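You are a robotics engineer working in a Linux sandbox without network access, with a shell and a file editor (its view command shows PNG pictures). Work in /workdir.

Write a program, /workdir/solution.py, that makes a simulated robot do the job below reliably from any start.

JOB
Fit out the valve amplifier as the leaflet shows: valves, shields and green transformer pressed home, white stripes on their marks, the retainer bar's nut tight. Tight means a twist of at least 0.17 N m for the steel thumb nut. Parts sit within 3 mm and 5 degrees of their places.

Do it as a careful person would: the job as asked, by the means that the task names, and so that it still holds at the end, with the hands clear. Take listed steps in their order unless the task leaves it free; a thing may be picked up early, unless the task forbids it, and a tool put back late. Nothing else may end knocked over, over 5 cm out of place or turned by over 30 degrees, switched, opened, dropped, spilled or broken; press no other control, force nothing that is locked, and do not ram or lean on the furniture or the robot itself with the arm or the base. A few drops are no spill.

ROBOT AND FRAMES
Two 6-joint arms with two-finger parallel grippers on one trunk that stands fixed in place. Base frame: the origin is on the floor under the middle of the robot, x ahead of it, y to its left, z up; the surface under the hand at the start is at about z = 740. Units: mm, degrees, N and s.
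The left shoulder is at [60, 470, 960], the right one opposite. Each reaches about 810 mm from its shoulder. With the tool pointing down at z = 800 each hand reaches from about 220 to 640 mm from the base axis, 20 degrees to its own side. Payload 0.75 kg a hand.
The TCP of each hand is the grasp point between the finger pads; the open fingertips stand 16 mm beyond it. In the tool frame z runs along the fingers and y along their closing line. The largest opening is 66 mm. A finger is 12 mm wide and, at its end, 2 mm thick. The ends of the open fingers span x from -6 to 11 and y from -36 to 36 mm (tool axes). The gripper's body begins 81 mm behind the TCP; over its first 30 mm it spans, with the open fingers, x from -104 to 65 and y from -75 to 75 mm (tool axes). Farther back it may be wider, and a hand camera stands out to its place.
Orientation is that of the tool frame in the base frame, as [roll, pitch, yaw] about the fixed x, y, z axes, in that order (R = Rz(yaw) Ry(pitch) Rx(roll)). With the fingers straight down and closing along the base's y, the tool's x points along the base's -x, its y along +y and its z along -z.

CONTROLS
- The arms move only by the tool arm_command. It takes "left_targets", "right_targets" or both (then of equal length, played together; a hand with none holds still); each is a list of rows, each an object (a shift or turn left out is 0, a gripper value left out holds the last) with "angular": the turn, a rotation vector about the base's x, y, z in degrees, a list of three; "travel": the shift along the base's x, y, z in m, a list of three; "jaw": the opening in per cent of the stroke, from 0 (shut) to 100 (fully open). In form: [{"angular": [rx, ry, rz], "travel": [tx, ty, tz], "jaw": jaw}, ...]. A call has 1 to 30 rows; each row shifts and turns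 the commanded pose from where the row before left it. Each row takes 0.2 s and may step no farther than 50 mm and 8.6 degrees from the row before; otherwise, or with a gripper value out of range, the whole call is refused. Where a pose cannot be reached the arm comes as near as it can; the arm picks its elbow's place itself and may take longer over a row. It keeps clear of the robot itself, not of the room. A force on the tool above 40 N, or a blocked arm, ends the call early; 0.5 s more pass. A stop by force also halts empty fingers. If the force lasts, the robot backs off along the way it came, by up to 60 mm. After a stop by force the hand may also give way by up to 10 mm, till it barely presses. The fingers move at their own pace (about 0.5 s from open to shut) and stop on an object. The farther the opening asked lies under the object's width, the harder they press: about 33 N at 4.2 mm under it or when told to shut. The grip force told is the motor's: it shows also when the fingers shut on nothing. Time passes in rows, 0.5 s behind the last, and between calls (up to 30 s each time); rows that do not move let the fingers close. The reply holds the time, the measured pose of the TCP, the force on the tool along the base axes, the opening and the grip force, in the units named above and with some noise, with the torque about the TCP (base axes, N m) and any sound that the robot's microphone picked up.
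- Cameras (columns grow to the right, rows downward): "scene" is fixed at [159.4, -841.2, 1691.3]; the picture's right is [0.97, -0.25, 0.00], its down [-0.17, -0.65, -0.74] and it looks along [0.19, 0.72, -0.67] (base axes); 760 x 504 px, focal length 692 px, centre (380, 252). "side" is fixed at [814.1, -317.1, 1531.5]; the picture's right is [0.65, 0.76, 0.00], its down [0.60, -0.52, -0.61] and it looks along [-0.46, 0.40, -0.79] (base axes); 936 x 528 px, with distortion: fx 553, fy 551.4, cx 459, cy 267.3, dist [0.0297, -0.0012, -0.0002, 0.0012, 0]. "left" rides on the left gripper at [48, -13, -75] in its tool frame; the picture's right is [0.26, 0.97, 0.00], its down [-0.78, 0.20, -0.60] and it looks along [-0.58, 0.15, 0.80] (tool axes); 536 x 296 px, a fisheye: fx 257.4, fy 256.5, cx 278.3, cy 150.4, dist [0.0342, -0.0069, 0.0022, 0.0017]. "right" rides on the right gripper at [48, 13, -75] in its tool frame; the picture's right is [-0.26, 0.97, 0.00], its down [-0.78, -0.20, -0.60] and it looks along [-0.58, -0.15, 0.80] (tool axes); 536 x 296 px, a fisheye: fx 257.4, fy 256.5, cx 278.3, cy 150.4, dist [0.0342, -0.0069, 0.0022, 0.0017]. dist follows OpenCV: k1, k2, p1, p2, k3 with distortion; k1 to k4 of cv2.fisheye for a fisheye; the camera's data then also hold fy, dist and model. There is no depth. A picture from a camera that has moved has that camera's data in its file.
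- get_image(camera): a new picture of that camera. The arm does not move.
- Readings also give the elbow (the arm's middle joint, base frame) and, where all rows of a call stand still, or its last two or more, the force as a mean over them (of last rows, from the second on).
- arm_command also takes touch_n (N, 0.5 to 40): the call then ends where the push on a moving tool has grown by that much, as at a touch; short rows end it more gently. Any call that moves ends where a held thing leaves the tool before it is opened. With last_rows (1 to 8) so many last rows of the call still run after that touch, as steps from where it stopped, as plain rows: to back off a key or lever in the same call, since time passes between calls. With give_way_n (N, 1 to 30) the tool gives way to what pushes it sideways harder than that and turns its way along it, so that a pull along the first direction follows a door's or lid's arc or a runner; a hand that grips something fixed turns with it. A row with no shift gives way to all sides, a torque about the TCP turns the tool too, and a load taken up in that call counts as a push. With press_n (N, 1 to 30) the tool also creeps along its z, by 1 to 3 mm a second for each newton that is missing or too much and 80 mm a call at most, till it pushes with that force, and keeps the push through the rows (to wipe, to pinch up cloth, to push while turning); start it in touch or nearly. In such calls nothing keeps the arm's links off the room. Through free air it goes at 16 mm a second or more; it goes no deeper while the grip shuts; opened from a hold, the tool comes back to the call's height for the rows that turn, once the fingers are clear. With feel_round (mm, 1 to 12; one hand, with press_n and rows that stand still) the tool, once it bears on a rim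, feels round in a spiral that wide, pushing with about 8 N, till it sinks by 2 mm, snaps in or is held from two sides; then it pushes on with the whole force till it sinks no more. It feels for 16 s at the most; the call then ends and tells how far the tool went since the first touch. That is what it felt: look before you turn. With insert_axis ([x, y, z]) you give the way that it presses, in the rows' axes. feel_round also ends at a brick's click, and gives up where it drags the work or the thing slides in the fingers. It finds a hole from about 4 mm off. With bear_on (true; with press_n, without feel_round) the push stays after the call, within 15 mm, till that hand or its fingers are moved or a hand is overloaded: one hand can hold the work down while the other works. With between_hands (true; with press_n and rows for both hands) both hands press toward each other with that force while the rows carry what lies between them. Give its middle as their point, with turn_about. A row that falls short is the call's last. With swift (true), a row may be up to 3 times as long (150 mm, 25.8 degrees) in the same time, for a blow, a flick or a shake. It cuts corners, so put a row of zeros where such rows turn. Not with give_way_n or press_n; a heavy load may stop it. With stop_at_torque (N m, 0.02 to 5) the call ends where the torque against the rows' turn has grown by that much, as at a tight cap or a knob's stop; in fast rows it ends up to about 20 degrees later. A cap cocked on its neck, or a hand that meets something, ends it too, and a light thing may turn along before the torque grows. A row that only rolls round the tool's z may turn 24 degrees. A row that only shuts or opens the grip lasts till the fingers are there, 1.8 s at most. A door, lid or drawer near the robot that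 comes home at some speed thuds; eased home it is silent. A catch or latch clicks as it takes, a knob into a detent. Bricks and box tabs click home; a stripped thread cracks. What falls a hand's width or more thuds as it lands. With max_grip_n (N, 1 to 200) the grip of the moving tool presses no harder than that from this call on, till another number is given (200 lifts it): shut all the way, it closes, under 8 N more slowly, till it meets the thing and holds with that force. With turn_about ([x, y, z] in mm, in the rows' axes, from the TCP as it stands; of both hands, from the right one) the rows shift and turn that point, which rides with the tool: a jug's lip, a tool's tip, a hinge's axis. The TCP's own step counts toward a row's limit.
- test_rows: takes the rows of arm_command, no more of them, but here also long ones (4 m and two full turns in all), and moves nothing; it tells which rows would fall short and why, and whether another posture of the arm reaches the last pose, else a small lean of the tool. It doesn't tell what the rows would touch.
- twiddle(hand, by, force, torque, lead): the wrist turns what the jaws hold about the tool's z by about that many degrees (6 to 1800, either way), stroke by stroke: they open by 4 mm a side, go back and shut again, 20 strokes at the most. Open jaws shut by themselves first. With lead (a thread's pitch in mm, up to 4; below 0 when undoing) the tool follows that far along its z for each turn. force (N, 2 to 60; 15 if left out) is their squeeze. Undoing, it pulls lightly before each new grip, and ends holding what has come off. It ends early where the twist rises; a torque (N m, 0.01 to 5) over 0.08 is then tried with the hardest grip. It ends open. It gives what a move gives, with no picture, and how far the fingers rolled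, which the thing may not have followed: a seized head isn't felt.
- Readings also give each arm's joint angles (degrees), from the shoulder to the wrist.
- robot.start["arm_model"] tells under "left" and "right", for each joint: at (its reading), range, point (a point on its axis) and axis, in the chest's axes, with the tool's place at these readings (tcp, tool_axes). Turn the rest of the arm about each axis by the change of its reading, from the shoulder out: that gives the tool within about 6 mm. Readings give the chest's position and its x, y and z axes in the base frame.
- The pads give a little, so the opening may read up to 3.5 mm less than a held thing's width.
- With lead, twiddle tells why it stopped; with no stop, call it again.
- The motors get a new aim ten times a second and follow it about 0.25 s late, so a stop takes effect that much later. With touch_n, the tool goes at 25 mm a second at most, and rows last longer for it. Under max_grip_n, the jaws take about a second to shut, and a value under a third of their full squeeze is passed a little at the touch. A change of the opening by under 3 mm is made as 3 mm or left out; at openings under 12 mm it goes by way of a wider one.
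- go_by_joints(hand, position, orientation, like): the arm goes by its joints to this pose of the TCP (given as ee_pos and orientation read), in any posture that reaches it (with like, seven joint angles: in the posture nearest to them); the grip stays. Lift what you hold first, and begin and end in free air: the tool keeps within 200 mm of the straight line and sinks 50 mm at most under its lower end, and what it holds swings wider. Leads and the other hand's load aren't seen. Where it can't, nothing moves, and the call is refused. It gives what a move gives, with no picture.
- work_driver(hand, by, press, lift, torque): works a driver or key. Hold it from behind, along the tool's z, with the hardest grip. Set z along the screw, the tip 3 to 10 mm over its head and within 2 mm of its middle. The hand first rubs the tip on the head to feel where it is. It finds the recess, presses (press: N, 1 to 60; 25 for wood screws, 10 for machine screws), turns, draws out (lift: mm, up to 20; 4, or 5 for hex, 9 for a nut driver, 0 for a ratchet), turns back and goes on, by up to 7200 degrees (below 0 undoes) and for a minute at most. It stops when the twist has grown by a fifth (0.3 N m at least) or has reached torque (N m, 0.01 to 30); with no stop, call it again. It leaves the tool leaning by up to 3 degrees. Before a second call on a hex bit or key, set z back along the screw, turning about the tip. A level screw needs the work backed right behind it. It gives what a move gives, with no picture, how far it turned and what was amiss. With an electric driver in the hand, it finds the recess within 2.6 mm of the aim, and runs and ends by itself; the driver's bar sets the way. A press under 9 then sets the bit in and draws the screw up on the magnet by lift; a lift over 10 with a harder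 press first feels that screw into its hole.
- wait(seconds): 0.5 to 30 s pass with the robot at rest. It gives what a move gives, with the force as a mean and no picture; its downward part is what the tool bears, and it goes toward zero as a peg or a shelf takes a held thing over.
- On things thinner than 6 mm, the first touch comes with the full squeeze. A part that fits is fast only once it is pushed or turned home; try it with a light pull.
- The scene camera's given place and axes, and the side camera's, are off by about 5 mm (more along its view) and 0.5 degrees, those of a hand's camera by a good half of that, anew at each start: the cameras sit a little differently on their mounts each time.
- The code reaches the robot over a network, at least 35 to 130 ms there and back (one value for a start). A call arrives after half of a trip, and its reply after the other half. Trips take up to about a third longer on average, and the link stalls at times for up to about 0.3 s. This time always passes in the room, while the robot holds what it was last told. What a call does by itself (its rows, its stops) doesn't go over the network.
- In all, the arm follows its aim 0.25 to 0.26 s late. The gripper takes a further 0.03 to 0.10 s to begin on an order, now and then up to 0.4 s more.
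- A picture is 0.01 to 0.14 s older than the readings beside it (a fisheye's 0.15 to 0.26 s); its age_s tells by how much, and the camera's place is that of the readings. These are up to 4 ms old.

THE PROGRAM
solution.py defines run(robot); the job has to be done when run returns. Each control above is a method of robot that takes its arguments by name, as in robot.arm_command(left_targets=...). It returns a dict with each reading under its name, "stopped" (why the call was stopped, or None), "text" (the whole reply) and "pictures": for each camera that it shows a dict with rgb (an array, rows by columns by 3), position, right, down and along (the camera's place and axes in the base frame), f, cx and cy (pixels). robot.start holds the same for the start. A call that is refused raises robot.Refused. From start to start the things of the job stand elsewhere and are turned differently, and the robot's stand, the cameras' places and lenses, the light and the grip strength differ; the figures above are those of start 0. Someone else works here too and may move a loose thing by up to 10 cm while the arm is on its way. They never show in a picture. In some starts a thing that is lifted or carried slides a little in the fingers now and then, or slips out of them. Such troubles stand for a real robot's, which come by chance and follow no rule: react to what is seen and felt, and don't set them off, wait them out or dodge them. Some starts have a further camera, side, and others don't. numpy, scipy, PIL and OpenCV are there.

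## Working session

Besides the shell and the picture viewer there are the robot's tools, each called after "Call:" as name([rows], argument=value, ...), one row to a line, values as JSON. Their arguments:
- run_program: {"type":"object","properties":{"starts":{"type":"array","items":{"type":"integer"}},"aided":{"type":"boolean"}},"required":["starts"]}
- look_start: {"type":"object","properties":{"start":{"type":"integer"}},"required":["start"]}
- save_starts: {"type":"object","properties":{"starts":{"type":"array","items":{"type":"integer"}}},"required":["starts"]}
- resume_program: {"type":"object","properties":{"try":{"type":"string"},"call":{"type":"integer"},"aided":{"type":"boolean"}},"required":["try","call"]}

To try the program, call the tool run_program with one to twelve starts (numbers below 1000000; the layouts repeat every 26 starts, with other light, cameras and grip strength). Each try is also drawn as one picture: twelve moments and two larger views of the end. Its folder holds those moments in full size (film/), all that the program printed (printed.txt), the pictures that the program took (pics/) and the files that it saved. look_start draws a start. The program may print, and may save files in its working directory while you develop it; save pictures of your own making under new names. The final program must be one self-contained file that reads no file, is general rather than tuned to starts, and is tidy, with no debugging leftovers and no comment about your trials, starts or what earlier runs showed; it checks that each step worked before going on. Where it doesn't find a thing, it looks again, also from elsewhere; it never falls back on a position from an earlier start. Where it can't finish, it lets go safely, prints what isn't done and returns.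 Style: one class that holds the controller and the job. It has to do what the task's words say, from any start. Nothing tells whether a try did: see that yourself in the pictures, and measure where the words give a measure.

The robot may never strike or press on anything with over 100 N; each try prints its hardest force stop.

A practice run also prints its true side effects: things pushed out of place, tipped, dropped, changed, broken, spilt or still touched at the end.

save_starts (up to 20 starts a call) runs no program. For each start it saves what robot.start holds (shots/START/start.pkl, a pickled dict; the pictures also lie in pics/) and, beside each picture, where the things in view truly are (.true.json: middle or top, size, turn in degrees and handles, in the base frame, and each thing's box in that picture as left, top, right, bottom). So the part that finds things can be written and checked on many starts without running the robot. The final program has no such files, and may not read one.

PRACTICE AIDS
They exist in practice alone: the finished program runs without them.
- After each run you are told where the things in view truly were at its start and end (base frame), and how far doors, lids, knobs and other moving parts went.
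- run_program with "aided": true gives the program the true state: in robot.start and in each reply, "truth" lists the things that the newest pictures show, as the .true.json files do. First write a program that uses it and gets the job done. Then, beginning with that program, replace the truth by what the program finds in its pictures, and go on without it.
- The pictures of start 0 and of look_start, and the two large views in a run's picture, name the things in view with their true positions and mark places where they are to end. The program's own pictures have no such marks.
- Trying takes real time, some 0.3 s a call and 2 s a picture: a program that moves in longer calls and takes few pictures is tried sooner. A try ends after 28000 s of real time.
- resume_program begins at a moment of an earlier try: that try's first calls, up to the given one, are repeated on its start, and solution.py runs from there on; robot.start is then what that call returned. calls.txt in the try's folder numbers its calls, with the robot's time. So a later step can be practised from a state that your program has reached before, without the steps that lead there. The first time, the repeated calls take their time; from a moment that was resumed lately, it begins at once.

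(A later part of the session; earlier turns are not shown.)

```bash
cd /workdir; cat src/10_arm.py
```

```text
    # ---------------------------------------------------------------- kinematics

    def make_arm(self, side):
        sign = -1.0 if side == "left" else 1.0
        return Record(side=side, sign=sign, shoulder=np.array([60.0, -470.0 * sign, 960.0]), error=np.zeros(15), mount=None, tips=[],
                      joints=None, aim=None, slid=np.zeros(6), gap=STROKE, holds=None, view=None, amp=None, grey=np.full(3, 140.0, np.float32))

    @staticmethod
    def forward(arm, joints):
        """Tool place and axes, and a point and the axis of each joint."""
        axes, place, points, directions = np.eye(3), arm.shoulder, [], []
        links = ((0, 0, 0), (60.0, 0, 300.0), (0, 0, FOREARM), (0, 0, 0), (0, 0, 0), (0, 0, HAND))
        for angle, axis, link in zip(joints, (2, 1, 1, 2, 1, 2), links):
            sign = arm.sign if axis == 2 else 1.0
            points.append(place)
            directions.append(sign * axes[:, axis])
            axes = axes @ spin(axis, sign * angle)
            place = place + axes @ link
        return place, axes, np.array(points), np.array(directions)

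    @staticmethod
    def inverse(arm, place, axes, near=None):
        """Joint angles for one tool pose or many, with the wrist turned as `near` has it, and the stretch."""
        wrist = place - axes[..., 2] * HAND - arm.shoulder
        stretch = np.linalg.norm(wrist, axis=-1)
        span = np.minimum(stretch, UPPER_ARM + FOREARM - 0.01)
        lift = np.degrees(np.arccos((UPPER_ARM ** 2 + span ** 2 - FOREARM ** 2) / (2 * UPPER_ARM * span)))
        bend = np.degrees(np.arccos((span ** 2 - UPPER_ARM ** 2 - FOREARM ** 2) / (2 * UPPER_ARM * FOREARM)))
        shoulder = np.degrees(np.arccos(wrist[..., 2] / stretch)) - lift - ELBOW_BEND
        elbow = bend + ELBOW_BEND
        rest = np.swapaxes(spin(2, bearing(wrist)) @ spin(1, shoulder + elbow), -1, -2) @ axes
        roll = arm.sign * bearing(rest[..., 2])
        pitch = np.degrees(np.arccos(np.clip(rest[..., 2, 2], -1, 1)))
        turn = arm.sign * np.degrees(np.arctan2(rest[..., 2, 1], -rest[..., 2, 0]))
        flip = np.abs(wrap(roll - (0.0 if near is None else near[3]))) > (135.0 if near is None else 90.0)
        joints = [arm.sign * bearing(wrist), shoulder, elbow, wrap(roll + 180 * flip), np.where(flip, -pitch, pitch), wrap(turn + 180 * flip)]
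        return np.stack(joints, -1), stretch

    def levers(self, arm, joints):
        """How far the weight of the hand bears on the shoulder, elbow and wrist, in m beyond the usual."""
        place, _, points, directions = self.forward(arm, joints)
        lever = -np.cross(directions, place - points)[:, 2] / 1000.0
        return lever[[1, 2, 4]] - (0.55, 0.35, 0.08)

    def offsets(self, arm, joints):
        """What the joints truly stand at, less what they read."""
        offsets = arm.error[:6].copy()
        offsets[[1, 2, 4]] += arm.error[6:9] * self.levers(arm, joints)
        return offsets

    def tool_pose(self, arm, joints=None):
        joints = arm.joints if joints is None else joints
        return self.forward(arm, joints + self.offsets(arm, joints))[:2]

    def joints_for(self, arm, place, axes, near=None):
        joints = self.inverse(arm, place, axes, near)[0]
        return joints - self.offsets(arm, joints - arm.error[:6])

    # ---------------------------------------------------------------- motion

    def take_readings(self, reply):
        for arm in self.arms.values():
            read = np.delete(np.array(reply[arm.side + "_joint angles"], float), 2)
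            axes = Rotation.from_euler("xyz", reply[arm.side + "_orientation"], degrees=True).as_matrix()
            fine = self.inverse(arm, np.array(reply[arm.side + "_ee_pos"], float), axes, read)[0]
            arm.joints = fine if np.abs(fine - read).max() < 2.0 else read
            arm.gap = reply[arm.side + "_gripper_width"]
            arm.aim = arm.joints if arm.aim is None else arm.aim
        self.reply = reply

    def commanded(self, arm, aim):
        """The pose to ask for, so that the joints aim at these angles in spite of their sag."""
        place, axes, points, directions = self.forward(arm, aim)
        sag = -SAG * np.cross(directions, place - 80.0 * axes[:, 2] - points)[:, 2] / 1000.0
        sag[1] -= 1.78 * np.cross(directions[1], points[2] - points[1])[2] / 1000.0
        return self.forward(arm, aim - sag)[:2]

    def send(self, arm, aims, jaw=None, rest=0, **options):
        """Carries the motors' aim through these joint angles; tells why the arm stopped early, if so."""
        rows, aim = [], arm.aim
        before = self.commanded(arm, aim)
        for aim in aims:
            after = self.commanded(arm, aim)
            shift, turn = after[0] - before[0], untwist(after[1] @ before[1].T)
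            parts = int(max(np.linalg.norm(shift) / 49.0, np.linalg.norm(turn) / 8.5)) + 1
            rows += [{"travel": (shift / parts / 1000.0).tolist(), "angular": (turn / parts).tolist()} for _ in range(parts)]
            before, arm.slid = after, np.zeros(6)
        rows += [{"travel": [0.0, 0.0, 0.0]} for _ in range(rest)]
        if jaw is not None:
            rows[0]["jaw"] = float(np.clip(100.0 * jaw / STROKE, 0.0, 100.0))
        for first in range(0, len(rows), 30):
            self.take_readings(self.robot.arm_command(**{arm.side + "_targets": rows[first:first + 30]}, **options))
            self.listen(arm)
            short = max(map(float, re.findall(r"short by ([\d.]+) mm", self.reply["text"])), default=0.0)
            if self.reply["stopped"] or short > 4.0:
                arm.aim = arm.joints
                return self.reply["stopped"] or "out of reach"
        arm.aim = aim
        return None

    def listen(self, arm):
        """Keeps account by ear: a pop casts doubt on the fitted parts near the hand; a snap takes that back, or else tells that the held part is home."""
        for sound in re.findall("snap|pop", " ".join(re.findall("heard.*", self.reply["text"]))):
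            if sound == "pop":
                place, axes = self.tool_pose(arm)
                hand = place + np.vstack([self.finger_cloud(arm.gap), self.body, *([arm.holds.cloud] if arm.holds else [])]) @ axes.T
                fitted = [part for part in self.parts if (part.home or part.others is not None) and STAGES[part.kind] < 2 and not self.cover_of(part)]
                near = self.by_distance(hand, fitted, 14.0)
                self.pops.append([(part, part.home, part.others) for part in near[:1]])
                self.suspect(near)
            elif self.pops:
                for part, home, others in self.pops.pop():
                    part.home, part.others = home, others
            elif arm.holds and arm.holds.seat:
                arm.holds.home, arm.holds.others = arm.holds.seat, None

    def by_distance(self, points, parts, most):
        """The parts that come this close to some points, the nearest first."""
        gaps = [self.distance(points, [part.solid]).min() for part in parts]
        return [parts[index] for index in np.argsort(gaps) if gaps[index] < most]

    @staticmethod
    def suspect(parts):
        """Has the first of these parts pressed again; the others follow if it turns out to be still in."""
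        if parts:
            parts[0].home, parts[0].others = None, parts[1:]

    def cover_of(self, part):
        """The shield that is fast over a small valve, if any."""
        shields = (other for other in self.parts if other.kind == "shield" and (other.home or other.others is not None))
        return next((shield for shield in shields if part.kind == "small" and shield.seat == part.seat), None)

    def follow(self, arm, path, **options):
        """Moves through these joint angles in free air, leading each joint by its friction."""
        self.feel_trail(arm)
        start = last = arm.joints
        lead = np.where((arm.slid != 0) & ~FELT, arm.slid, np.clip(arm.aim - start, -FRICTION, FRICTION))
        arm.aim, aims = np.where(FELT | bool(arm.holds and arm.holds.seat), arm.aim, start + lead), []
        for joints in path:
            moves = np.abs(joints - last) > (0.02, 0.06, 0.06, 0.06, 0.06, 0.1)
            lead = np.where(moves, np.sign(joints - last) * FRICTION, lead)
            last = np.where(moves, joints, last)
            aims.append(last + lead)
        stopped = self.send(arm, aims, **options)
        if stopped:
            raise Trouble(f"the {arm.side} arm was stopped: {stopped}")
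        arm.slid = lead * ((np.abs(arm.joints - start) > 0.3) & (np.sign(arm.joints - start) == np.sign(lead)))

    def straight(self, arm, place, axes, step=20.0, start=None):
        """Joint angles along a straight line of the tool."""
        joints = arm.joints if start is None else start
        here, now = self.tool_pose(arm, joints)
        turn = untwist(axes @ now.T)
        count = int(max(np.linalg.norm(place - here) / step, np.linalg.norm(turn) / 6.0)) + 1
        path = []
        for share in np.arange(1, count + 1) / count:
            joints = self.joints_for(arm, here + share * (place - here), twist(share * turn) @ now, joints)
            path.append(joints)
        return path

    def swing(self, arm, goal, start=None):
        """Joint angles from here to a goal, all joints together, easing in and out."""
        start = arm.joints if start is None else start
        way = np.linalg.norm(self.forward(arm, goal)[0] - self.forward(arm, start)[0])
        count = int(max(way / 35.0, np.max(np.abs(goal - start) / (5, 5, 7, 10, 7, 9)))) + 2
        shares = np.arange(1, count + 1) / count
        return [start + (goal - start) * share for share in shares - 0.06 * np.sin(2 * np.pi * shares)]

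    def move(self, arm, place, axes, step=20.0, **options):
        self.follow(arm, self.straight(arm, place, axes, step), **options)

    def spot(self, arm, point=PAD):
        """Where a point of the tool frame is now."""
        place, axes = self.tool_pose(arm)
        return place + axes @ point

    def slopes(self, arm, spot):
        """How far a spot that rides with the hand goes for a degree of each joint."""
        _, _, points, directions = self.forward(arm, arm.joints + self.offsets(arm, arm.joints))
        return np.radians(np.cross(directions, spot - points).T)

    def fine_change(self, arm, spot, shift):
        """Joint changes that shift a spot a little, with the sticky elbow held still."""
        slopes = self.slopes(arm, spot) * (1, 1, 0, 1, 1, 0)
        return np.linalg.solve(slopes.T @ slopes + np.diag([0.05, 0.05, 1, 0.2, 0.05, 1]), slopes.T @ shift)

    def held_up(self, arm):
        self.relax(arm)
        return Trouble(f"the {arm.side} hand is held up by something")

    def settle(self, arm, point, goal, within=1.2, height=1.8):
        """Brings a point of the tool frame to rest near a goal in free air."""
        before = np.inf
        for attempt in range(5):
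            place, axes = self.tool_pose(arm)
            miss = goal - place - axes @ point
            if np.hypot(*miss[:2]) < within + 0.2 * attempt and abs(miss[2]) < height + 0.2 * attempt:
                return
            if np.linalg.norm(miss) > max(11.0, 0.7 * before):
                raise self.held_up(arm)
            before = np.linalg.norm(miss) if np.linalg.norm(miss) > 5.0 else np.inf
            if np.isfinite(before):
                self.move(arm, place + miss, axes, 8.0, rest=2)
            else:
                self.follow(arm, [arm.joints + self.fine_change(arm, goal, miss * (0.8, 0.8, abs(miss[2]) > 0.7 * height))], rest=1)

    def aim_over(self, arm, point, goal):
        """Brings a point to where the shoulder alone leads it down to a goal; as the joints stick, each try takes a run-up."""
        aim = np.where(RUN_UP > 0, arm.joints + FRICTION, arm.aim)
        for attempt in range(9):
            here = self.spot(arm, point)
            slopes = self.slopes(arm, here)
            level = np.eye(3) - np.outer(slopes[:, 1], UP) / slopes[2, 1]
            miss, slopes = level @ (goal - here), level @ slopes * (RUN_UP > 0)
            if np.linalg.norm(miss) < 0.6 + 0.07 * attempt:
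                return
            if attempt > 2 and np.linalg.norm(miss) > 5.5:
                raise self.held_up(arm)
            change = np.linalg.solve(slopes.T @ slopes + np.diag([0.5, 1, 1, 0.2, 0.1, 1]), slopes.T @ miss)
            aim = aim + change * (0.5 if attempt else 0.8)
            self.send(arm, [aim - RUN_UP * share for share in (1.0, 0.5, 0.0)], rest=1)

    def set_jaw(self, arm, gap, rest=3):
        self.send(arm, [], jaw=gap, rest=rest)

    # ---------------------------------------------------------------- touch

    def strain(self, arm, spot, force):
        """How far the joints give when the arm pushes down on a spot with this force."""
        return np.degrees(self.slopes(arm, spot)).T @ (-UP * force) / 1000.0 / STIFFNESS

    def bearing_on(self, arm, spot, joints, force):
        """The aim at which the arm, held at these angles, pushes down on a spot with this force."""
        return joints + self.strain(arm, spot, force) + FRICTION * (0, 1, 0, 0, 0, 0)

    def relax(self, arm, push=0.0):
        """Takes the strain off the arm, but for this share of the shoulder's friction, downward."""
        self.feel_trail(arm)
        aim = arm.joints + push * FRICTION * np.eye(6)[1]
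        if np.abs(aim - arm.aim).max() > 0.1:
            self.send(arm, [aim], rest=1)

    def lower(self, arm, point, goal, axes):
        """Lets a point of the hand down to just over a goal in stages; tells whether nothing held it up."""
        while self.spot(arm, point)[2] > goal[2] + 5.0:
            stage = np.append(goal[:2], max(self.spot(arm, point)[2] - 15.0, goal[2] + 2.5))
            self.move(arm, stage - axes @ point, axes, 6.0, rest=2)
            if self.spot(arm, point)[2] > stage[2] + 5.0 and self.touch_down(arm, point, stage + 3.0 * UP) > 2.0:
                self.relax(arm)
                return False
        return True

    def feel_trail(self, arm):
        """Blends what their torques tell of the shoulder's and the elbow's aim into what is believed of it."""
        place, axes, points, directions = self.forward(arm, arm.joints)
        force = np.array(self.reply.get(arm.side + "_mean force") or self.reply[arm.side + "_force"], float)
        torques = self.reply[arm.side + "_torque"] + np.cross(place - HAND * axes[:, 2] - points, force) / 1000.0
        news = arm.joints - np.sum(torques * directions, axis=1) / STIFFNESS - arm.aim
        bend = news[2] - 0.7 * np.clip(news[2], -0.4, 0.4)
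        lift = news[1] + SHOULDER_ZERO + 0.5 * bend
        arm.aim = arm.aim + (0.0, 0.45 * np.clip(lift, -0.5, 0.5) + lift - np.clip(lift, -0.9, 0.9) - 0.5 * bend, bend, 0.0, 0.0, 0.0)

    def touch_down(self, arm, point, goal, steer=True):
        """Lets a point of the hand sink toward a goal with a light push at most; gives the height that is left."""
        step, sinking = 5.0, 2.0
        for _ in range(12):
            here = self.spot(arm, point)
            if here[2] < goal[2] + 0.5:
                break
            self.feel_trail(arm)
            change = np.eye(6)[1] * (step - sinking * steer) / -self.slopes(arm, here)[2, 1]
            change += steer * self.fine_change(arm, here, np.append(np.clip(goal - here, -1.5, 1.5)[:2], -sinking))
            self.send(arm, [np.where(np.abs(change) > 0.02, arm.joints + change + np.sign(change) * FRICTION, arm.aim)], rest=2)
            sunk = here[2] - self.spot(arm, point)[2]
            if sunk < 0.8 and step > 5.0:
                break
            step, sinking = (5.0, min(0.7 * sunk, 4.0)) if sunk > 0.8 else (9.0, 0.5)
        return self.spot(arm, point)[2] - goal[2]

    def seek(self, arm, point, goal, widest):
        """Slides a lightly pressed point round a goal in a widening spiral; tells whether it dropped."""
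        here = self.spot(arm, point)
        base, bias = arm.joints + self.fine_change(arm, here, (goal - here) * (1, 1, 0) - 2.0 * UP), np.zeros(3)
        for first in range(1, int(10 * widest) - 8, 4):
            steps = np.arange(first, first + 4.0)
            spots = (0.8 + 0.1 * steps)[:, None] * compass(30.0 * steps)
            changes = [self.fine_change(arm, here, spot + bias) for spot in spots]
            self.send(arm, [self.bearing_on(arm, here, base + change + 0.8 * np.sign(change) * FRICTION * (1, 0, 0, 1, 1, 0), 2.0) for change in changes])
            if self.spot(arm, point)[2] < here[2] - 2.0:
                return True
            bias = np.clip(bias + 0.4 * (goal + spots[-1] - self.spot(arm, point)) * (1, 1, 0), -3.0, 3.0)
        return False

    def land(self, arm, point, mouth, depth, widest=3.5):
        """Sets a point of the held part down at a mouth and feels for it; gives how far the point has sunk in."""
        self.aim_over(arm, point, mouth)
        self.touch_down(arm, point, mouth - 3.5 * UP, False)
        if self.spot(arm, point)[2] < mouth[2] - 3.0 or self.seek(arm, point, mouth, widest):
            self.touch_down(arm, point, np.append(self.spot(arm, point)[:2], mouth[2] - depth))
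        return mouth[2] - self.spot(arm, point)[2]

    def press(self, arm, home):
        """Pushes the held part straight down ever harder, till it is heard to be home or no more is allowed."""
        base, part = arm.joints, arm.holds
        for force in (6.0, 10.0, 13.0, 16.0, 19.0, 22.0, 25.0, 28.0):
            miss = self.spot(arm, part.inside[0]) - home
            if part.home or miss[2] < -7.0 or np.hypot(*miss[:2]) > 7.0 or self.send(arm, [self.bearing_on(arm, home, base, force)], rest=2):
                break
```

```bash
cd /workdir; cat src/70_handle.py
```

```text
    # ---------------------------------------------------------------- taking, holding and letting go

    def put_at(self, part, foot, frame):
        part.foot, part.frame, part.solid = foot, frame, self.solid_of(part.kind, foot, frame)

    @staticmethod
    def hand_for(part, foot, frame):
        """The tool pose that puts a held part at this pose."""
        axes = frame @ part.inside[1].T
        return foot - axes @ part.inside[0], axes

    def held_pose(self, arm, inside=None):
        place, axes = self.tool_pose(arm)
        foot, frame = inside or arm.holds.inside
        return place + axes @ foot, axes @ frame

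    def hold_as(self, arm, foot, frame):
        """Notes where the held part is in the hand."""
        part, (place, axes) = arm.holds, self.tool_pose(arm)
        part.inside = ((foot - place) @ axes, axes.T @ frame)
        part.cloud = part.inside[0] + self.cloud_of(part.kind) @ part.inside[1].T

    def past_load(self, view):
        """The view with the held part blanked out."""
        mask = self.open_area(view)
        if view.arm.holds:
            corners = self.project(view, view.arm.holds.cloud, self.mounted(view.arm, view.mount))
            hull = cv2.convexHull(np.rint(np.clip(corners, -2000, 2000)).astype(np.int32))
            cv2.polylines(cv2.fillConvexPoly(mask, hull, 0.0), [hull], True, 0.0, 9)
        return Record(**{**vars(view), "layers": {**view.layers, "open": mask}})

    def best_view(self, arm, places, axes, worth, points, solids):
        """Of some tool poses, the clear one that shows most of these points and is worth most besides."""
        view, camera = self.past_load(Record(**{**vars(arm.view), "gap": arm.gap})), self.mounted(arm)
        seen = self.sample(cv2.erode(view.layers["open"], np.ones((13, 13)), borderValue=0), self.project(view, (points - places[:, None]) @ axes, camera))
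        joints, stretch = self.inverse(arm, places, axes)
        worth = worth - 9.0 * ((stretch > 599.0) | (joints[:, 4] < 9.0) | np.any((joints < JOINT_LOW) | (joints > JOINT_HIGH), axis=1))
        best = np.argsort(-np.minimum(seen.mean(1), 0.95) - worth)[:1500]
        eyes = np.repeat(places[best] + axes[best] @ camera[0], len(points), axis=0)
        seen[best] *= self.in_sight(eyes, np.tile(points, (len(best), 1)), solids).reshape(len(best), -1)
        score = np.minimum(seen.mean(1), 0.95) + worth
        best = best[np.argsort(-score[best])[:200]]
        room = self.clearance(arm, places[best], axes[best], arm.gap, self.solids(arm.holds), arm.holds and arm.holds.cloud)
        score = score[best] - 0.05 * np.maximum(10.0 - room, 0.0) - 2.0 * (room < 3.0)
        best = best[score.argmax()]
        return Record(arm=arm, score=score.max(), joints=self.joints_for(arm, places[best], axes[best]))

    def vantage(self, arm, place, axes, points, solids):
        """Joint angles near a tool pose, and no lower, from which the camera sees most of these points."""
        ways = np.meshgrid(np.arange(-30.0, 151.0, 15.0), np.arange(-60.0, 61.0, 20.0), np.arange(0.0, 61.0, 20.0), np.arange(0.0, 37.0, 12.0))
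        ways = np.stack(ways, -1).reshape(-1, 4)
        places, axes = place + ways[:, :3] @ spin(2, bearing(axes[:, 1]) + 90.0).T, axes @ spin(1, ways[:, 3])
        return self.best_view(arm, places, axes, -np.linalg.norm(ways * (1, 1, 1, 2.5), axis=1) / 500.0, points, solids).joints

    def lookout(self, part):
        """The best view, for either free hand, of the side of a part on which its stripe is thought to be."""
        ways = np.meshgrid(np.arange(-75.0, 76.0, 15.0), np.arange(33.0, 70.0, 9.0), (130.0, 165.0, 200.0), np.arange(0.0, 360.0, 22.5), np.arange(-15.0, 61.0, 15.0))
        turn, rise, far, heading, lean = (way.ravel() for way in ways)
        stripe, solids, views = np.outer(STRIPES[part.kind][0][1], UP) + (17.0, 0.0, 0.0), self.solids(part), []
        points = part.foot + np.vstack([stripe, stripe, rings((24.0, 30.0), (24.0, 60.0))[::8], rings((45.0, 12.0))[::8]]) @ part.frame.T
        eyes, axes = part.foot + 35.0 * UP + far[:, None] * (part.frame @ spin(2, turn) @ spin(1, -rise))[..., 0], attitude(heading, lean)
        worth = 0.5 * np.cos(np.radians(turn)) - far / 700.0 - np.abs(lean - 20.0) / 600.0 - rise / 300.0
        for arm in (arm for arm in self.arms.values() if not arm.holds):
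            places = eyes - axes @ self.mounted(arm)[0]
            cramped = self.room(np.stack([eyes, places, places - 110.0 * axes[..., 2], places - HAND * axes[..., 2]]), self.solids()).min(0) < 22.0
            views.append(self.best_view(arm, places, axes, worth - cramped - np.linalg.norm(eyes - self.spot(arm), axis=1) / 3000.0, points, solids))
        return max(views, key=lambda view: view.score)

    def confirm(self, part, views, steps):
        """Corrects the pose of a loose part by close views; tells whether it shows there."""
        solids, lying, depth = self.solids(part), self.lies(part), 2.0 if len(views) > 1 else 0.5
        level = SHAPES[part.kind].radius - TELLTALES[part.kind][0] * part.frame[2, 2] if lying else 12.0 * (part.foot[2] > TABLE + 6.0)
        spread = (4, 4, depth, 2, 2, 6) if lying else (5, 5, depth, 0.5, 0.5, 5 if part.kind == "bar" else 0.01)
        fit = self.refine(views, part.kind, np.append(part.foot[:2], TABLE + level), part.frame, 1.5, steps, spread, solids[solids[:, 6] > TABLE + 20.0], part.sense)
        part.score = fit.score
        if part.score > 0.45:
            part.sense = fit.sense
            self.put_at(part, fit.foot, fit.frame)
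        return part.score > 0.45

    def forget(self, part, place):
        self.parts = [other for other in self.parts if other is not part]
        self.lost.append(place)

    def locate(self, part, views):
        """Corrects the pose of a part that is about to be taken; a seated one goes with the amplifier."""
        axis = part.frame[:, 2]
        if part.seat:
            self.sight_again(views)
            amp = views[0].arm.amp
            self.put_at(part, np.append(self.on_amp(*part.seat, DECK, amp)[:2], part.foot[2]), amp[1] @ spin(2, bearing(amp[1].T @ part.frame[:, 0])))
        elif not self.confirm(part, views, 5 if len(views) == 1 else 3) and len(views) == 1:
            self.forget(part, part.foot)
            raise Trouble(f"a {NAMES[part.kind]} is not where it was")
        elif axis @ part.frame[:, 2] < 0.0:
            raise Trouble(f"a {NAMES[part.kind]} lies the other way round")

    def take(self, move):
        """Finds a part again from close by and grips it."""
        part, arm, move.part.merit = move.part, move.arm, move.merit
        part.inside = part.planned = ((part.foot - move.place) @ move.axes, move.axes.T @ part.frame)
        self.set_jaw(arm, self.opening_for(arm, part, move.place, move.axes), 1)
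        points = part.foot + self.cloud_of(part.kind) @ part.frame.T
        self.travel(arm, self.vantage(arm, np.append(move.place[:2], part.solid[6] + 28.0), move.axes, points, self.solids(part)), rest=2)
        views, arm.amp = [self.look(arm)], self.amp
        self.locate(part, views)
        self.reach_for(arm, part)
        views.append(self.look(arm))
        self.locate(part, views)
        self.read_stripe(part, views)
        self.clasp(arm, part)
        self.pops = []

    def lift(self, arm):
        """Lifts the held part off whatever it stands on or in."""
        part = arm.holds
        height = self.tool_pose(arm)[0][2] + (70.0 if part.seat and part.kind == "shield" else 35.0)
        part.seat = None
        self.move(arm, *self.raised(arm, arm.joints, height, 602.0), 10.0, rest=1)
        part.home, part.others, self.pops = None, None, []
        self.inspect(arm)

    def reach_for(self, arm, part):
        """Brings the open fingers down on both sides of a part."""
        pad = np.array([PAD[0], 0.0, self.depth_for(part)])
        place, axes = self.hand_for(part, part.foot, part.frame)
        above = self.raised(arm, self.joints_for(arm, place, axes), part.solid[6] + 28.0, 602.0)[0]
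        self.travel(arm, self.joints_for(arm, above, axes), rest=1)
        self.settle(arm, pad, above + axes @ pad, 2.0, 8.0)
        if not self.lower(arm, pad, place + axes @ pad, axes):
            raise Trouble(f"the fingers met something over a {NAMES[part.kind]}")
        self.settle(arm, pad, place + axes @ pad, 1.5, 2.5)

    def clasp(self, arm, part):
        """Shuts the fingers on a part, which they bring into the middle and square to themselves."""
        place, axes = self.hand_for(part, part.foot, part.frame)
        self.settle(arm, PAD, place + axes @ PAD)
        self.set_jaw(arm, 0.0)
        if abs(arm.gap - 2.0 * SHAPES[part.kind].radius + 1.0) > 3.5:
            if arm.gap < 5.0 and not part.seat:
                self.forget(part, part.foot)
            self.set_jaw(arm, 2.0 * SHAPES[part.kind].radius + OPENING + 3.0)
            raise Trouble(f"the fingers did not close on the {NAMES[part.kind]}")
        place, axes = self.tool_pose(arm)
        across = axes[:, 1] @ part.frame * ((0, 1, 0) if part.kind == "bar" else (1, 1, 0))
        turn = twist(np.degrees(np.cross(part.frame @ unit(across), axes[:, 1])))
        foot = place + turn @ (part.foot - place)
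        arm.holds = part
        self.hold_as(arm, foot - ((foot - place) @ axes[:, 1]) * axes[:, 1], turn @ part.frame)
        part.gripped, part.doubt = part.inside, np.hypot(part.doubt, 1.0)

    def inspect(self, arm, carried=True):
        """Looks at the held part and corrects how it sits in the fingers, also after a slip."""
        part, view = arm.holds, self.look(arm)
        if arm.gap < 2.0 * SHAPES[part.kind].radius - 9.0:
            arm.holds = None
            self.forget(part, view.tool[0])
            raise Trouble(f"the {NAMES[part.kind]} slipped out of the fingers")
        foot, frame = self.held_pose(arm, part.gripped)
        basis = np.column_stack([np.cross(view.tool[1][:, 1], frame[:, 2]), view.tool[1][:, 1], frame[:, 2]])
        pad = view.tool[0] + view.tool[1] @ PAD
        spread = (1.0, 1.0, 1.5, 1.5, 3.0, 1.5) if part.kind == "bar" else (0.5, 1.5, 1.5, 1.5, 0.3, 0.01)
        fit = self.fit([view], part.kind, foot, frame, spread, (5, 3, 2), (pad - foot) @ frame, None, basis)
        if carried:
            slips = np.stack(np.meshgrid(np.arange(-6.0, 6.1, 1.5), np.arange(-15.0, 6.1, 1.5), np.arange(-18.0, 18.1, 3.0)), -1).reshape(-1, 3)
            turns = basis @ spin(1, slips[:, 2]) @ basis.T
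            feet, frames = pad + turns @ (foot - pad) + slips[:, :2] @ basis[:, ::2].T, turns @ frame
            size = np.linalg.norm(slips * (4.0, 1.0, 0.5 if part.kind == "bar" else 2.5), axis=1)
            best = np.argmax(self.match([view], part.kind, feet, frames, 1.5, ()) - 0.008 * size)
            slid = self.fit([view], part.kind, feet[best], frames[best], spread, (5, 3, 2), (pad - foot) @ frame, None, basis)
            if slid.share > max(fit.share + 0.125, 0.5) and slid.score > fit.score + 0.2:
                self.hold_as(arm, slid.foot, slid.frame)
                part.gripped, fit = part.inside, slid
        if fit.share > 0.4:
            self.hold_as(arm, fit.foot, fit.frame)
        self.put_at(part, *self.held_pose(arm))
        return view

    def read_stripe(self, part, views):
        """Turns a keyed part's first axis toward its stripe as the views show it, or else toward the side that was seen least."""
        if part.kind not in STRIPES:
            return
        total, weight = self.stripe_signs(views, part.kind, part.foot, part.frame, self.solids(part))
        score = ndimage.gaussian_filter1d(total / (weight + 0.5), 2.0, mode="wrap")
        near = score.argmax() + np.arange(-10, 11)
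        part.looked = part.looked + ndimage.minimum_filter1d(weight, 21, mode="wrap")
        if score.max() > 0.04 and weight[near % 360].min() > 0.3:
            angle = wrap(np.average(near, weights=np.maximum(score[near % 360] - 0.5 * score.max(), 0.0)))
            eye = (views[-1].place - part.foot) @ part.frame
            doubt = np.hypot(0.9, 5.0 * np.sin(np.radians(bearing(eye) - angle))) + 3.0 * (len(views) > 2)
            if abs(angle) < 12.0:
                angle, doubt = angle / (1.0 + (doubt / part.doubt) ** 2), min(doubt, part.doubt)
            elif part.doubt < FAIR and part.looked[0] < 0.3:
                return
            part.looked, part.doubt = np.zeros(360), doubt
        elif part.doubt >= GUESS or part.doubt > SURE and part.looked[0] > 1.5:
            angle = np.argmax(ndimage.gaussian_filter1d(np.exp(-2.0 * part.looked), 30.0, mode="wrap"))
            part.looked, part.doubt = np.roll(part.looked, -angle), GUESS
        else:
            return
        turn = spin(2, angle)
        part.frame = part.frame @ turn
        part.inside, part.gripped = ((foot, frame @ turn) for foot, frame in (part.inside, part.gripped))

    def view_stripe(self, part):
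        """Reads the stripe of a standing part with a free hand, if one can get a view of it; gives the hand."""
        view = self.lookout(part)
        arm, arm.amp = view.arm, self.amp
        if view.score > 0.0:
            self.travel(arm, view.joints, rest=3)
            views = [self.look(arm)]
            self.locate(part, views)
            if part.seat:
                fit = self.fit(views, part.kind, part.foot, part.frame, (2.0, 2.0, 1.5, 1.0, 1.0, 0.01), (4, 2, 2), TELLTALES[part.kind][0], self.solids(part))
                self.put_at(part, fit.foot, fit.frame)
            self.read_stripe(part, views)
        return arm

    def seek_stripe(self, part):
        """Looks for the stripe of a keyed part from up to three sides, as long as that tells anything new."""
        for _ in range(3):
            before = part.frame
            if part.doubt < SURE or self.lies(part):
                return
            self.view_stripe(part)
            if part.frame[:, 0] @ before[:, 0] > 0.95:
                return

    def best_turn(self, arm, foot, frame, free=True):
        """Axes for the held part at a place that suit the hand: any turn of `frame`, the nearer the better for a stripe."""
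        part = arm.holds
        turns = np.arange(-180.0, 180.0, 180.0 if part.kind == "bar" else TURN_STEP)
        frames = frame @ spin(2, turns)
        places, axes = self.hand_for(part, foot, frames)
        merit = self.rate(arm, part.kind, foot, frame, places, axes, self.solids(part))
        if part.kind in TURNED and not free:
            merit = self.with_leeway(merit) - 0.012 * np.abs(turns) * (part.kind in STRIPES)
        return frames[merit.argmax()], merit.max()

    def opening_for(self, arm, part, place, axes):
        """How wide the fingers may open round a part at this tool pose."""
        gaps, solids = np.minimum(2.0 * SHAPES[part.kind].radius + np.arange(8.0, 25.0, 2.0), STROKE), self.solids(part)
        rooms = [self.room(place + self.finger_cloud(gap) @ axes.T, solids).min() for gap in gaps]
        return gaps[np.argmax(np.minimum(rooms, (gaps - gaps[0]) / 2.0 + 4.0) + 0.01 * gaps)]

    def release(self, arm):
        """Opens the fingers without a jerk and lifts them clear of the part."""
        part = arm.holds
        self.relax(arm, 0.8)
        self.set_jaw(arm, self.opening_for(arm, part, *self.tool_pose(arm)), 2)
        arm.holds = None
        self.rise(arm, part.solid[6] + 30.0)

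    def rise(self, arm, height):
        self.move(arm, *self.raised(arm, arm.joints, height, 602.0), 10.0)

    def set_down(self, arm, spot, frame):
        """Puts the held part on the bench."""
        part = arm.holds
        frame, merit = self.best_turn(arm, spot, frame)
        self.travel(arm, self.joints_for(arm, *self.hand_for(part, spot + 22.0 * UP, frame)), rest=2)
        self.inspect(arm)
        self.move(arm, *self.hand_for(part, spot + 7.0 * UP, frame), 6.0, rest=2)
        if self.touch_down(arm, part.inside[0], spot - 12.0 * UP) > 20.5:
            self.fixtures.append(np.array([*spot[:2], 0.0, 0.0, 0.0, 10.0, TABLE + 5.0]))
            self.lost.append(spot)
            raise self.held_up(arm)
        foot = self.held_pose(arm)[0]
        self.put_at(part, np.append(foot[:2], np.clip(foot[2], spot[2] - 3.0, spot[2] + 3.0)), frame)
        part.moves, part.tried, part.doubt = part.moves + 1, [], np.hypot(part.doubt, 2.0)
        self.release(arm)

    def put_away(self, arm):
        """Puts the held part on the free spot that suits the hand best."""
        part = arm.holds
        poses = [pose for spot in self.free_spots(part, 8) for lying in {False, self.lies(part)} for pose in self.resting_poses(part.kind, spot, lying)]
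        if not poses:
            raise Trouble("there is no free spot on the bench")
        self.set_down(arm, *max(poses, key=lambda pose: self.best_turn(arm, *pose)[1] + 6.0 * pose[1][2, 2]))
```

```bash
cd /workdir; cat src/75_fit.py src/80_job.py src/99_run.py
```

```text
    # ---------------------------------------------------------------- putting parts on the amplifier

    def sight_again(self, views):
        """Corrects the amplifier's pose as this hand sees it; once the bar is on, that tells best where the post is."""
        arm, views = views[0].arm, [self.past_load(view) for view in views]
        sighting = self.sight_amp(views, arm.amp, (3.0, 0.7), (7, 3, 2, 1.5))
        if self.filled("bar", POST):
            foot, frame = self.home_pose("bar", POST, sighting.amp if len(views) == 1 else arm.amp)
            fit = self.fit(views, "bar", foot, frame, (5.0, 5.0, 3.0, 1.0, 1.0, 8.0) if len(views) == 1 else (2.0, 2.0, 1.0, 1.0, 1.0, 8.0), (7, 3, 2))
            if fit.share > 0.45:
                arm.amp = (fit.foot - sighting.amp[1] @ np.append(POST, POST_SHOULDER - DECK), sighting.amp[1])
                return
        if sighting.share > 0.45:
            arm.amp = sighting.amp
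        elif len(views) == 1:
            self.lost.append(self.amp[0])
            raise Trouble("the amplifier is not where it was")

    def line_up(self, arm, spot, level):
        """Brings the held part's foot over a spot of the amplifier by sight."""
        part, arm.amp = arm.holds, self.amp
        frame, merit = self.best_turn(arm, *self.home_pose(part.kind, spot), False)
        if merit < min(part.merit, 0.0) - 3.0:
            raise Trouble(f"the {NAMES[part.kind]} is held wrongly for its place")
        frame = arm.amp[1].T @ frame

        def over(height):
            return self.hand_for(part, self.on_amp(*spot, level + height, arm.amp), arm.amp[1] @ frame)

        points = self.on_amp(*spot, level) + rings({"bar": (45.0, -35.0), "nut": (30.0, -13.0)}.get(part.kind, (20.0, 0.0)))[::4]
        self.travel(arm, self.vantage(arm, *over(14.0), points, self.solids(part)), rest=2)
        views = [self.inspect(arm)]
        self.sight_again(views)
        self.travel(arm, self.joints_for(arm, *over(14.0)), rest=2)
        self.sight_again(views + [self.inspect(arm)])
        self.move(arm, *over(6.0), 6.0, rest=2)
        self.settle(arm, part.inside[0], self.on_amp(*spot, level + 6.0, arm.amp), 4.0, 2.0)

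    def turn_of(self, arm, part, frame):
        """How far the part in this hand is turned about the upright of these axes."""
        return bearing(frame.T @ self.held_pose(arm, part.inside)[1][:, 0])

    def free_turns(self, arm, part, foot, frame):
        """How far the hand can go round a seated part, either way from where it is."""
        turns = np.arange(-240.0, 241.0, 4.0)
        places, axes = self.hand_for(part, foot, frame @ spin(2, self.turn_of(arm, part, frame) + turns))
        merit = self.rate(arm, part.kind, foot, frame, places, axes, self.solids(part))
        free = merit > min(merit[50:71].max() - 2.5, 2.0, merit[60] - 0.3)
        return -4.0 * np.argmin(np.append(free[59::-1], False)), 4.0 * np.argmin(np.append(free[61:], False))

    def swivel(self, arm, foot, frame, angle, **options):
        """Carries the hand round the axis of the seated part that it holds, bearing on it lightly."""
        part, strain = arm.holds, self.strain(arm, foot, 2.0)
        start, joints, path = self.turn_of(arm, part, frame), arm.joints, []
        count = int(abs(angle) / 6.0) + 1
        for share in np.arange(1, count + 1) / count:
            joints = self.joints_for(arm, *self.hand_for(part, foot, frame @ spin(2, start + share * angle)), joints)
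            path.append(joints + strain)
        self.follow(arm, path, rest=2, **options)

    def regrip(self, arm, foot, frame, angle):
        """Lets a seated part go and takes it again this much farther round."""
        part = arm.holds
        self.put_at(part, foot, frame @ spin(2, self.turn_of(arm, part, frame)))
        self.release(arm)
        part.inside = (part.planned[0], part.planned[1] @ spin(2, bearing(part.planned[1].T @ part.inside[1][:, 0]) - angle))
        self.set_jaw(arm, self.opening_for(arm, part, *self.hand_for(part, foot, part.frame)), 1)
        self.reach_for(arm, part)
        self.clasp(arm, part)

    def turn_by(self, arm, foot, frame, angle):
        """Turns a seated part, with new grips where the hand runs out of room."""
        part = arm.holds
        for _ in range(16):
            low, high = self.free_turns(arm, part, foot, frame)
            step = np.clip(angle, low - 2.0, high + 2.0)
            if abs(step) < min(abs(angle), 12.0):
                self.regrip(arm, foot, frame, np.clip(-angle - 12.0 * np.sign(angle), low, high))
                continue
            before = self.turn_of(arm, part, frame)
            self.swivel(arm, foot, frame, step)
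            angle -= step + wrap(self.turn_of(arm, part, frame) - before - step)
            if abs(angle) < 0.7:
                return
        raise Trouble(f"there is no room to turn the {NAMES[part.kind]}")

    def stripe_to_mark(self, arm, foot, frame):
        """Turns a seated part till its stripe is at the mark, and reads it anew where the camera has it in view."""
        part = arm.holds
        for _ in range(4):
            self.read_stripe(part, [self.inspect(arm, False)])
            turn = self.turn_of(arm, part, frame)
            if abs(turn) < 1.2:
                break
            self.turn_by(arm, foot, frame, -turn)
            if part.doubt > FAIR:
                break
        if part.doubt > FAIR:
            raise Trouble(f"the stripe of the {NAMES[part.kind]} has to be looked at again")

    def stripe_miss(self, part):
        """Looks at a fitted part from the side of its mark; gives how far the stripe is off it."""
        part.doubt, part.looked = 20.0, np.zeros(360)
        arm = self.view_stripe(part)
        miss = bearing(self.home_pose(part.kind, part.seat, arm.amp)[1].T @ part.frame[:, 0]) * (part.doubt < FAIR)
        self.put_at(part, *self.home_pose(part.kind, part.seat))
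        part.doubt = 1.0
        return miss

    def true_up(self, part):
        """Checks the stripe of a fitted part; while it is off its mark, the part is twisted loose and pressed home anew."""
        for _ in range(3):
            miss = self.stripe_miss(part)
            if abs(miss) < 2.7:
                return
            move = self.grip_in_place(part)
            self.take(move)
            arm, foot = move.arm, self.spot(move.arm, part.inside[0])
            self.turn_by(arm, foot, self.home_pose(part.kind, part.seat, arm.amp)[1], -miss)
            part.others = None
            self.touch_down(arm, part.inside[0], foot - 2.0 * UP, False)
            self.press_home(arm, foot)

    def plug_in(self, arm, spot):
        """Seats the held valve or transformer in its socket, turns it to its mark and presses it home."""
        part = arm.holds
        if not part.seat:
            self.line_up(arm, spot, RIM)
            sunk = self.land(arm, part.inside[0], self.on_amp(*spot, RIM, arm.amp), RIM - SHAPES[part.kind].home)
            if sunk < (1.5 if part.kind == "small" else 5.0):
                raise Trouble(f"the {NAMES[part.kind]} did not go into its socket")
            part.seat = spot
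        foot = self.spot(arm, part.inside[0])
        if part.kind in STRIPES and part.others is None:
            self.stripe_to_mark(arm, foot, self.home_pose(part.kind, spot, arm.amp)[1])
        self.touch_down(arm, part.inside[0], foot - 2.0 * UP, part.kind not in STRIPES)
        self.press_home(arm, foot)
        if part.kind in STRIPES:
            self.true_up(part)

    def press_home(self, arm, foot):
        """Presses the seated part till it snaps in; one that was in before and only doubted need not snap."""
        part = arm.holds
        self.press(arm, foot)
        if not part.home:
            if part.others is None:
                part.doubt = max(part.doubt, 2.0 * FAIR)
                raise Trouble(f"the {NAMES[part.kind]} did not snap in")
            self.suspect(part.others)
        self.leave_home(arm, part.seat)

    def leave_home(self, arm, spot):
        part = arm.holds
        part.seat, part.home, part.others = spot, spot, None
        self.put_at(part, *self.home_pose(part.kind, spot))
        self.release(arm)

    def cover(self, arm, spot):
        """Lowers the held shield over a small valve and presses it onto the socket."""
        part, shoulder = arm.holds, SHAPES["small"].home + SHAPES["small"].height - 5.5
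        if not part.seat:
            self.line_up(arm, spot, shoulder + 3.0)
            point, axes, rim = part.inside[0], self.tool_pose(arm)[1], self.on_amp(*spot, RIM, arm.amp)
            self.aim_over(arm, point, self.on_amp(*spot, shoulder, arm.amp))
            if self.touch_down(arm, point, self.on_amp(*spot, shoulder - 2.0, arm.amp), False) > 1.5 or not self.lower(arm, point, rim + 2.0 * UP, axes):
                raise Trouble("the shield does not slide down over its valve")
            self.settle(arm, point, rim + 3.5 * UP, 0.6, 2.5)
            if self.touch_down(arm, point, rim - 8.0 * UP) > 4.5 and not self.seek(arm, point, rim, 2.8):
                raise Trouble("the shield does not go over its socket")
            part.seat = spot
            self.touch_down(arm, point, rim - 10.0 * UP)
            if not self.filled("small", spot):
                raise Trouble("a small valve popped out under its shield")
        self.press_home(arm, self.spot(arm, part.inside[0]))

    def onto_post(self, arm, depth):
        """Lines the hole of the held part up with the post and lets it sink this far."""
        part = arm.holds
        self.line_up(arm, POST, POST_TOP)
        if self.land(arm, part.inside[0], self.on_amp(*POST, POST_TOP, arm.amp), depth) < 3.5:
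            raise Trouble(f"the {NAMES[part.kind]} did not go onto the post")

    def lay_bar(self, arm, spot):
        """Lowers the bar over the post till it lies on the post's shoulder and the large valves."""
        self.onto_post(arm, 12.0)
        home, point = self.home_pose("bar", spot, arm.amp)[0], arm.holds.inside[0]
        if self.touch_down(arm, point, home - 2.0 * UP) > 4.5 and not self.seek(arm, point, home, 2.0):
            raise Trouble("the retainer bar does not come down on the valves")
        self.leave_home(arm, spot)

    def stroke(self, arm, foot, frame, angle):
        """Turns the nut by a stroke; tells whether the twist stopped it."""
        try:
            self.swivel(arm, foot, frame, angle, stop_at_torque=TIGHT)
        except Trouble:
            if "torque" not in (self.reply["stopped"] or ""):
                raise
            return True
        return False

    def screw_on(self, arm, spot):
        """Sets the nut on the post and turns it down, stroke by stroke, till the twist stops it twice running."""
        part = arm.holds
        if not part.seat:
            self.onto_post(arm, 9.0)
            part.seat = spot
        foot, frame, stops = self.spot(arm, part.inside[0]), arm.amp[1], 0
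        while part.turned < 2.0 * 360.0 * NUT_RUN / PITCH:
            low, high = self.free_turns(arm, part, foot, frame)
            if high - low < 12.0:
                raise Trouble("there is no room to turn the thumb nut")
            if low > -20.0:
                self.regrip(arm, foot, frame, min(high, 150.0 + low))
                low -= min(high, 150.0 + low)
                foot = foot + 0.6 * (self.spot(arm, part.inside[0]) - foot) * (1, 1, 0)
            before = self.turn_of(arm, part, frame)
            stops = stops + 1 if self.stroke(arm, foot, frame, low) else 0
            turn = abs(wrap(self.turn_of(arm, part, frame) - before))
            if stops > 1 and turn < 15.0 and part.turned > 180.0 * NUT_RUN / PITCH:
                self.leave_home(arm, spot)
                return
            part.turned += max(turn, 10.0)
            foot = foot + 0.6 * (self.spot(arm, part.inside[0]) - foot) * (1, 1, 0) - UP * PITCH * turn / 360.0 * (part.turned < 360.0 * NUT_RUN / PITCH)
        raise Trouble("the thumb nut does not get tight")

    # ---------------------------------------------------------------- the job

    def take_stock(self, views):
        """Finds the bench, the fixtures and the parts in the views of a survey."""
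        self.find_bench(views)
        self.find_fixtures(views)
        self.find_loose(views)
        self.back = max([self.back] + [part.foot[0] + SHAPES[part.kind].radius + 20.0 for part in self.parts])
        for bar in self.loose("bar"):
            self.fixtures.append(np.array([*bar.foot[:2], bearing(bar.frame[:, 0]), 20.0, 24.0, 0.0, TABLE + 20.0]))
        self.failures = dict.fromkeys(self.steps(), 0)

    def steps(self):
        """The places to fill, in the leaflet's order; where that is free, the awkward ones first."""
        valves = self.in_order([(kind, spot) for kind, spots in SOCKETS.items() for spot in spots])
        return valves + self.in_order([("shield", spot) for spot in SOCKETS["small"]], valves) + [("bar", POST), ("nut", POST)]

    def filled(self, kind, spot):
        return any(part.kind == kind and part.home == spot for part in self.parts)

    def advance(self, kind, spot):
        """Carries one part: to its place, or out of harm's way."""
        if self.lost or not any(part.kind == kind and part.seat in (None, spot) for part in self.parts):
            self.look_again()
        arm = next((arm for arm in self.arms.values() if arm.holds), None)
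        if arm is None:
            for part in self.parts:
                if part.kind == kind and kind in STRIPES and part.others is None and not part.home:
                    self.seek_stripe(part)
            move = self.next_move(kind, spot)
            if move.merit < -12.5:
                raise Trouble(f"neither hand can take the {NAMES[kind]} to its place")
            arm = move.arm
            move.part.tried.append((arm, move.axes))
            self.take(move)
            if move.aside or not move.part.seat:
                self.lift(arm)
            if move.aside:
                return self.set_down(arm, *move.aside)
        elif arm.holds.kind != kind or arm.holds.misses % 2 == 0:
            return self.put_away(arm)
        arm.holds.misses += 1
        return {"shield": self.cover, "bar": self.lay_bar, "nut": self.screw_on}.get(kind, self.plug_in)(arm, spot)

    def recover(self):
        """Gets the hands into free air after a step has gone wrong; a part that is fast, or only turned wrongly, stays in its seat."""
        for arm in self.arms.values():
            part, height = arm.holds, self.tool_pose(arm)[0][2]
            if part and part.seat and (part.home or part.turned or part.others is not None or part.kind in STRIPES and part.doubt > FAIR and part.misses % 3):
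                self.put_at(part, *self.held_pose(arm))
                self.release(arm)
            elif part and height < 950.0:
                self.lift(arm)
            elif height < 950.0:
                self.rise(arm, min(height + 80.0, 960.0))

    def work(self):
        """Fills place after place; a step that goes wrong is tried again, or later where the order is free."""
        troubled = False
        for _ in range(80):
            left = [step for step in self.failures if not self.filled(*step)]
            step = min(left, key=lambda step: (STAGES[step[0]], self.failures[step] // 3), default=None)
            if step is None or self.failures[step] >= 9:
                return
            try:
                if troubled:
                    self.recover()
                troubled = False
                self.advance(*step)
            except (Trouble, self.robot.Refused) as trouble:
                print(f"{NAMES[step[0]]}: {trouble}")
                self.failures[step], troubled = self.failures[step] + 1, True

    def withdraw(self):
        """Puts down what the hands still hold and takes them clear."""
        for attempt in range(3):
            try:
                self.recover()
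                for arm in self.arms.values():
                    if arm.holds and attempt < 2:
                        self.put_away(arm)
                    self.retire(arm)
                return
            except (Trouble, self.robot.Refused) as trouble:
                print(trouble)

    def run(self):
        try:
            self.take_stock(self.survey())
            self.work()
        except (Trouble, self.robot.Refused) as trouble:
            print(trouble)
        self.withdraw()
        left = {kind: count - sum(part.kind == kind and bool(part.home) for part in self.parts) for kind, count in COUNTS.items()}
        left = ", ".join(f"{count} {NAMES[kind]}" for kind, count in left.items() if count)
        print(f"Not fitted: {left}." if left else "The amplifier is fitted out.")
def run(robot):
    Fitter(robot).run()
```

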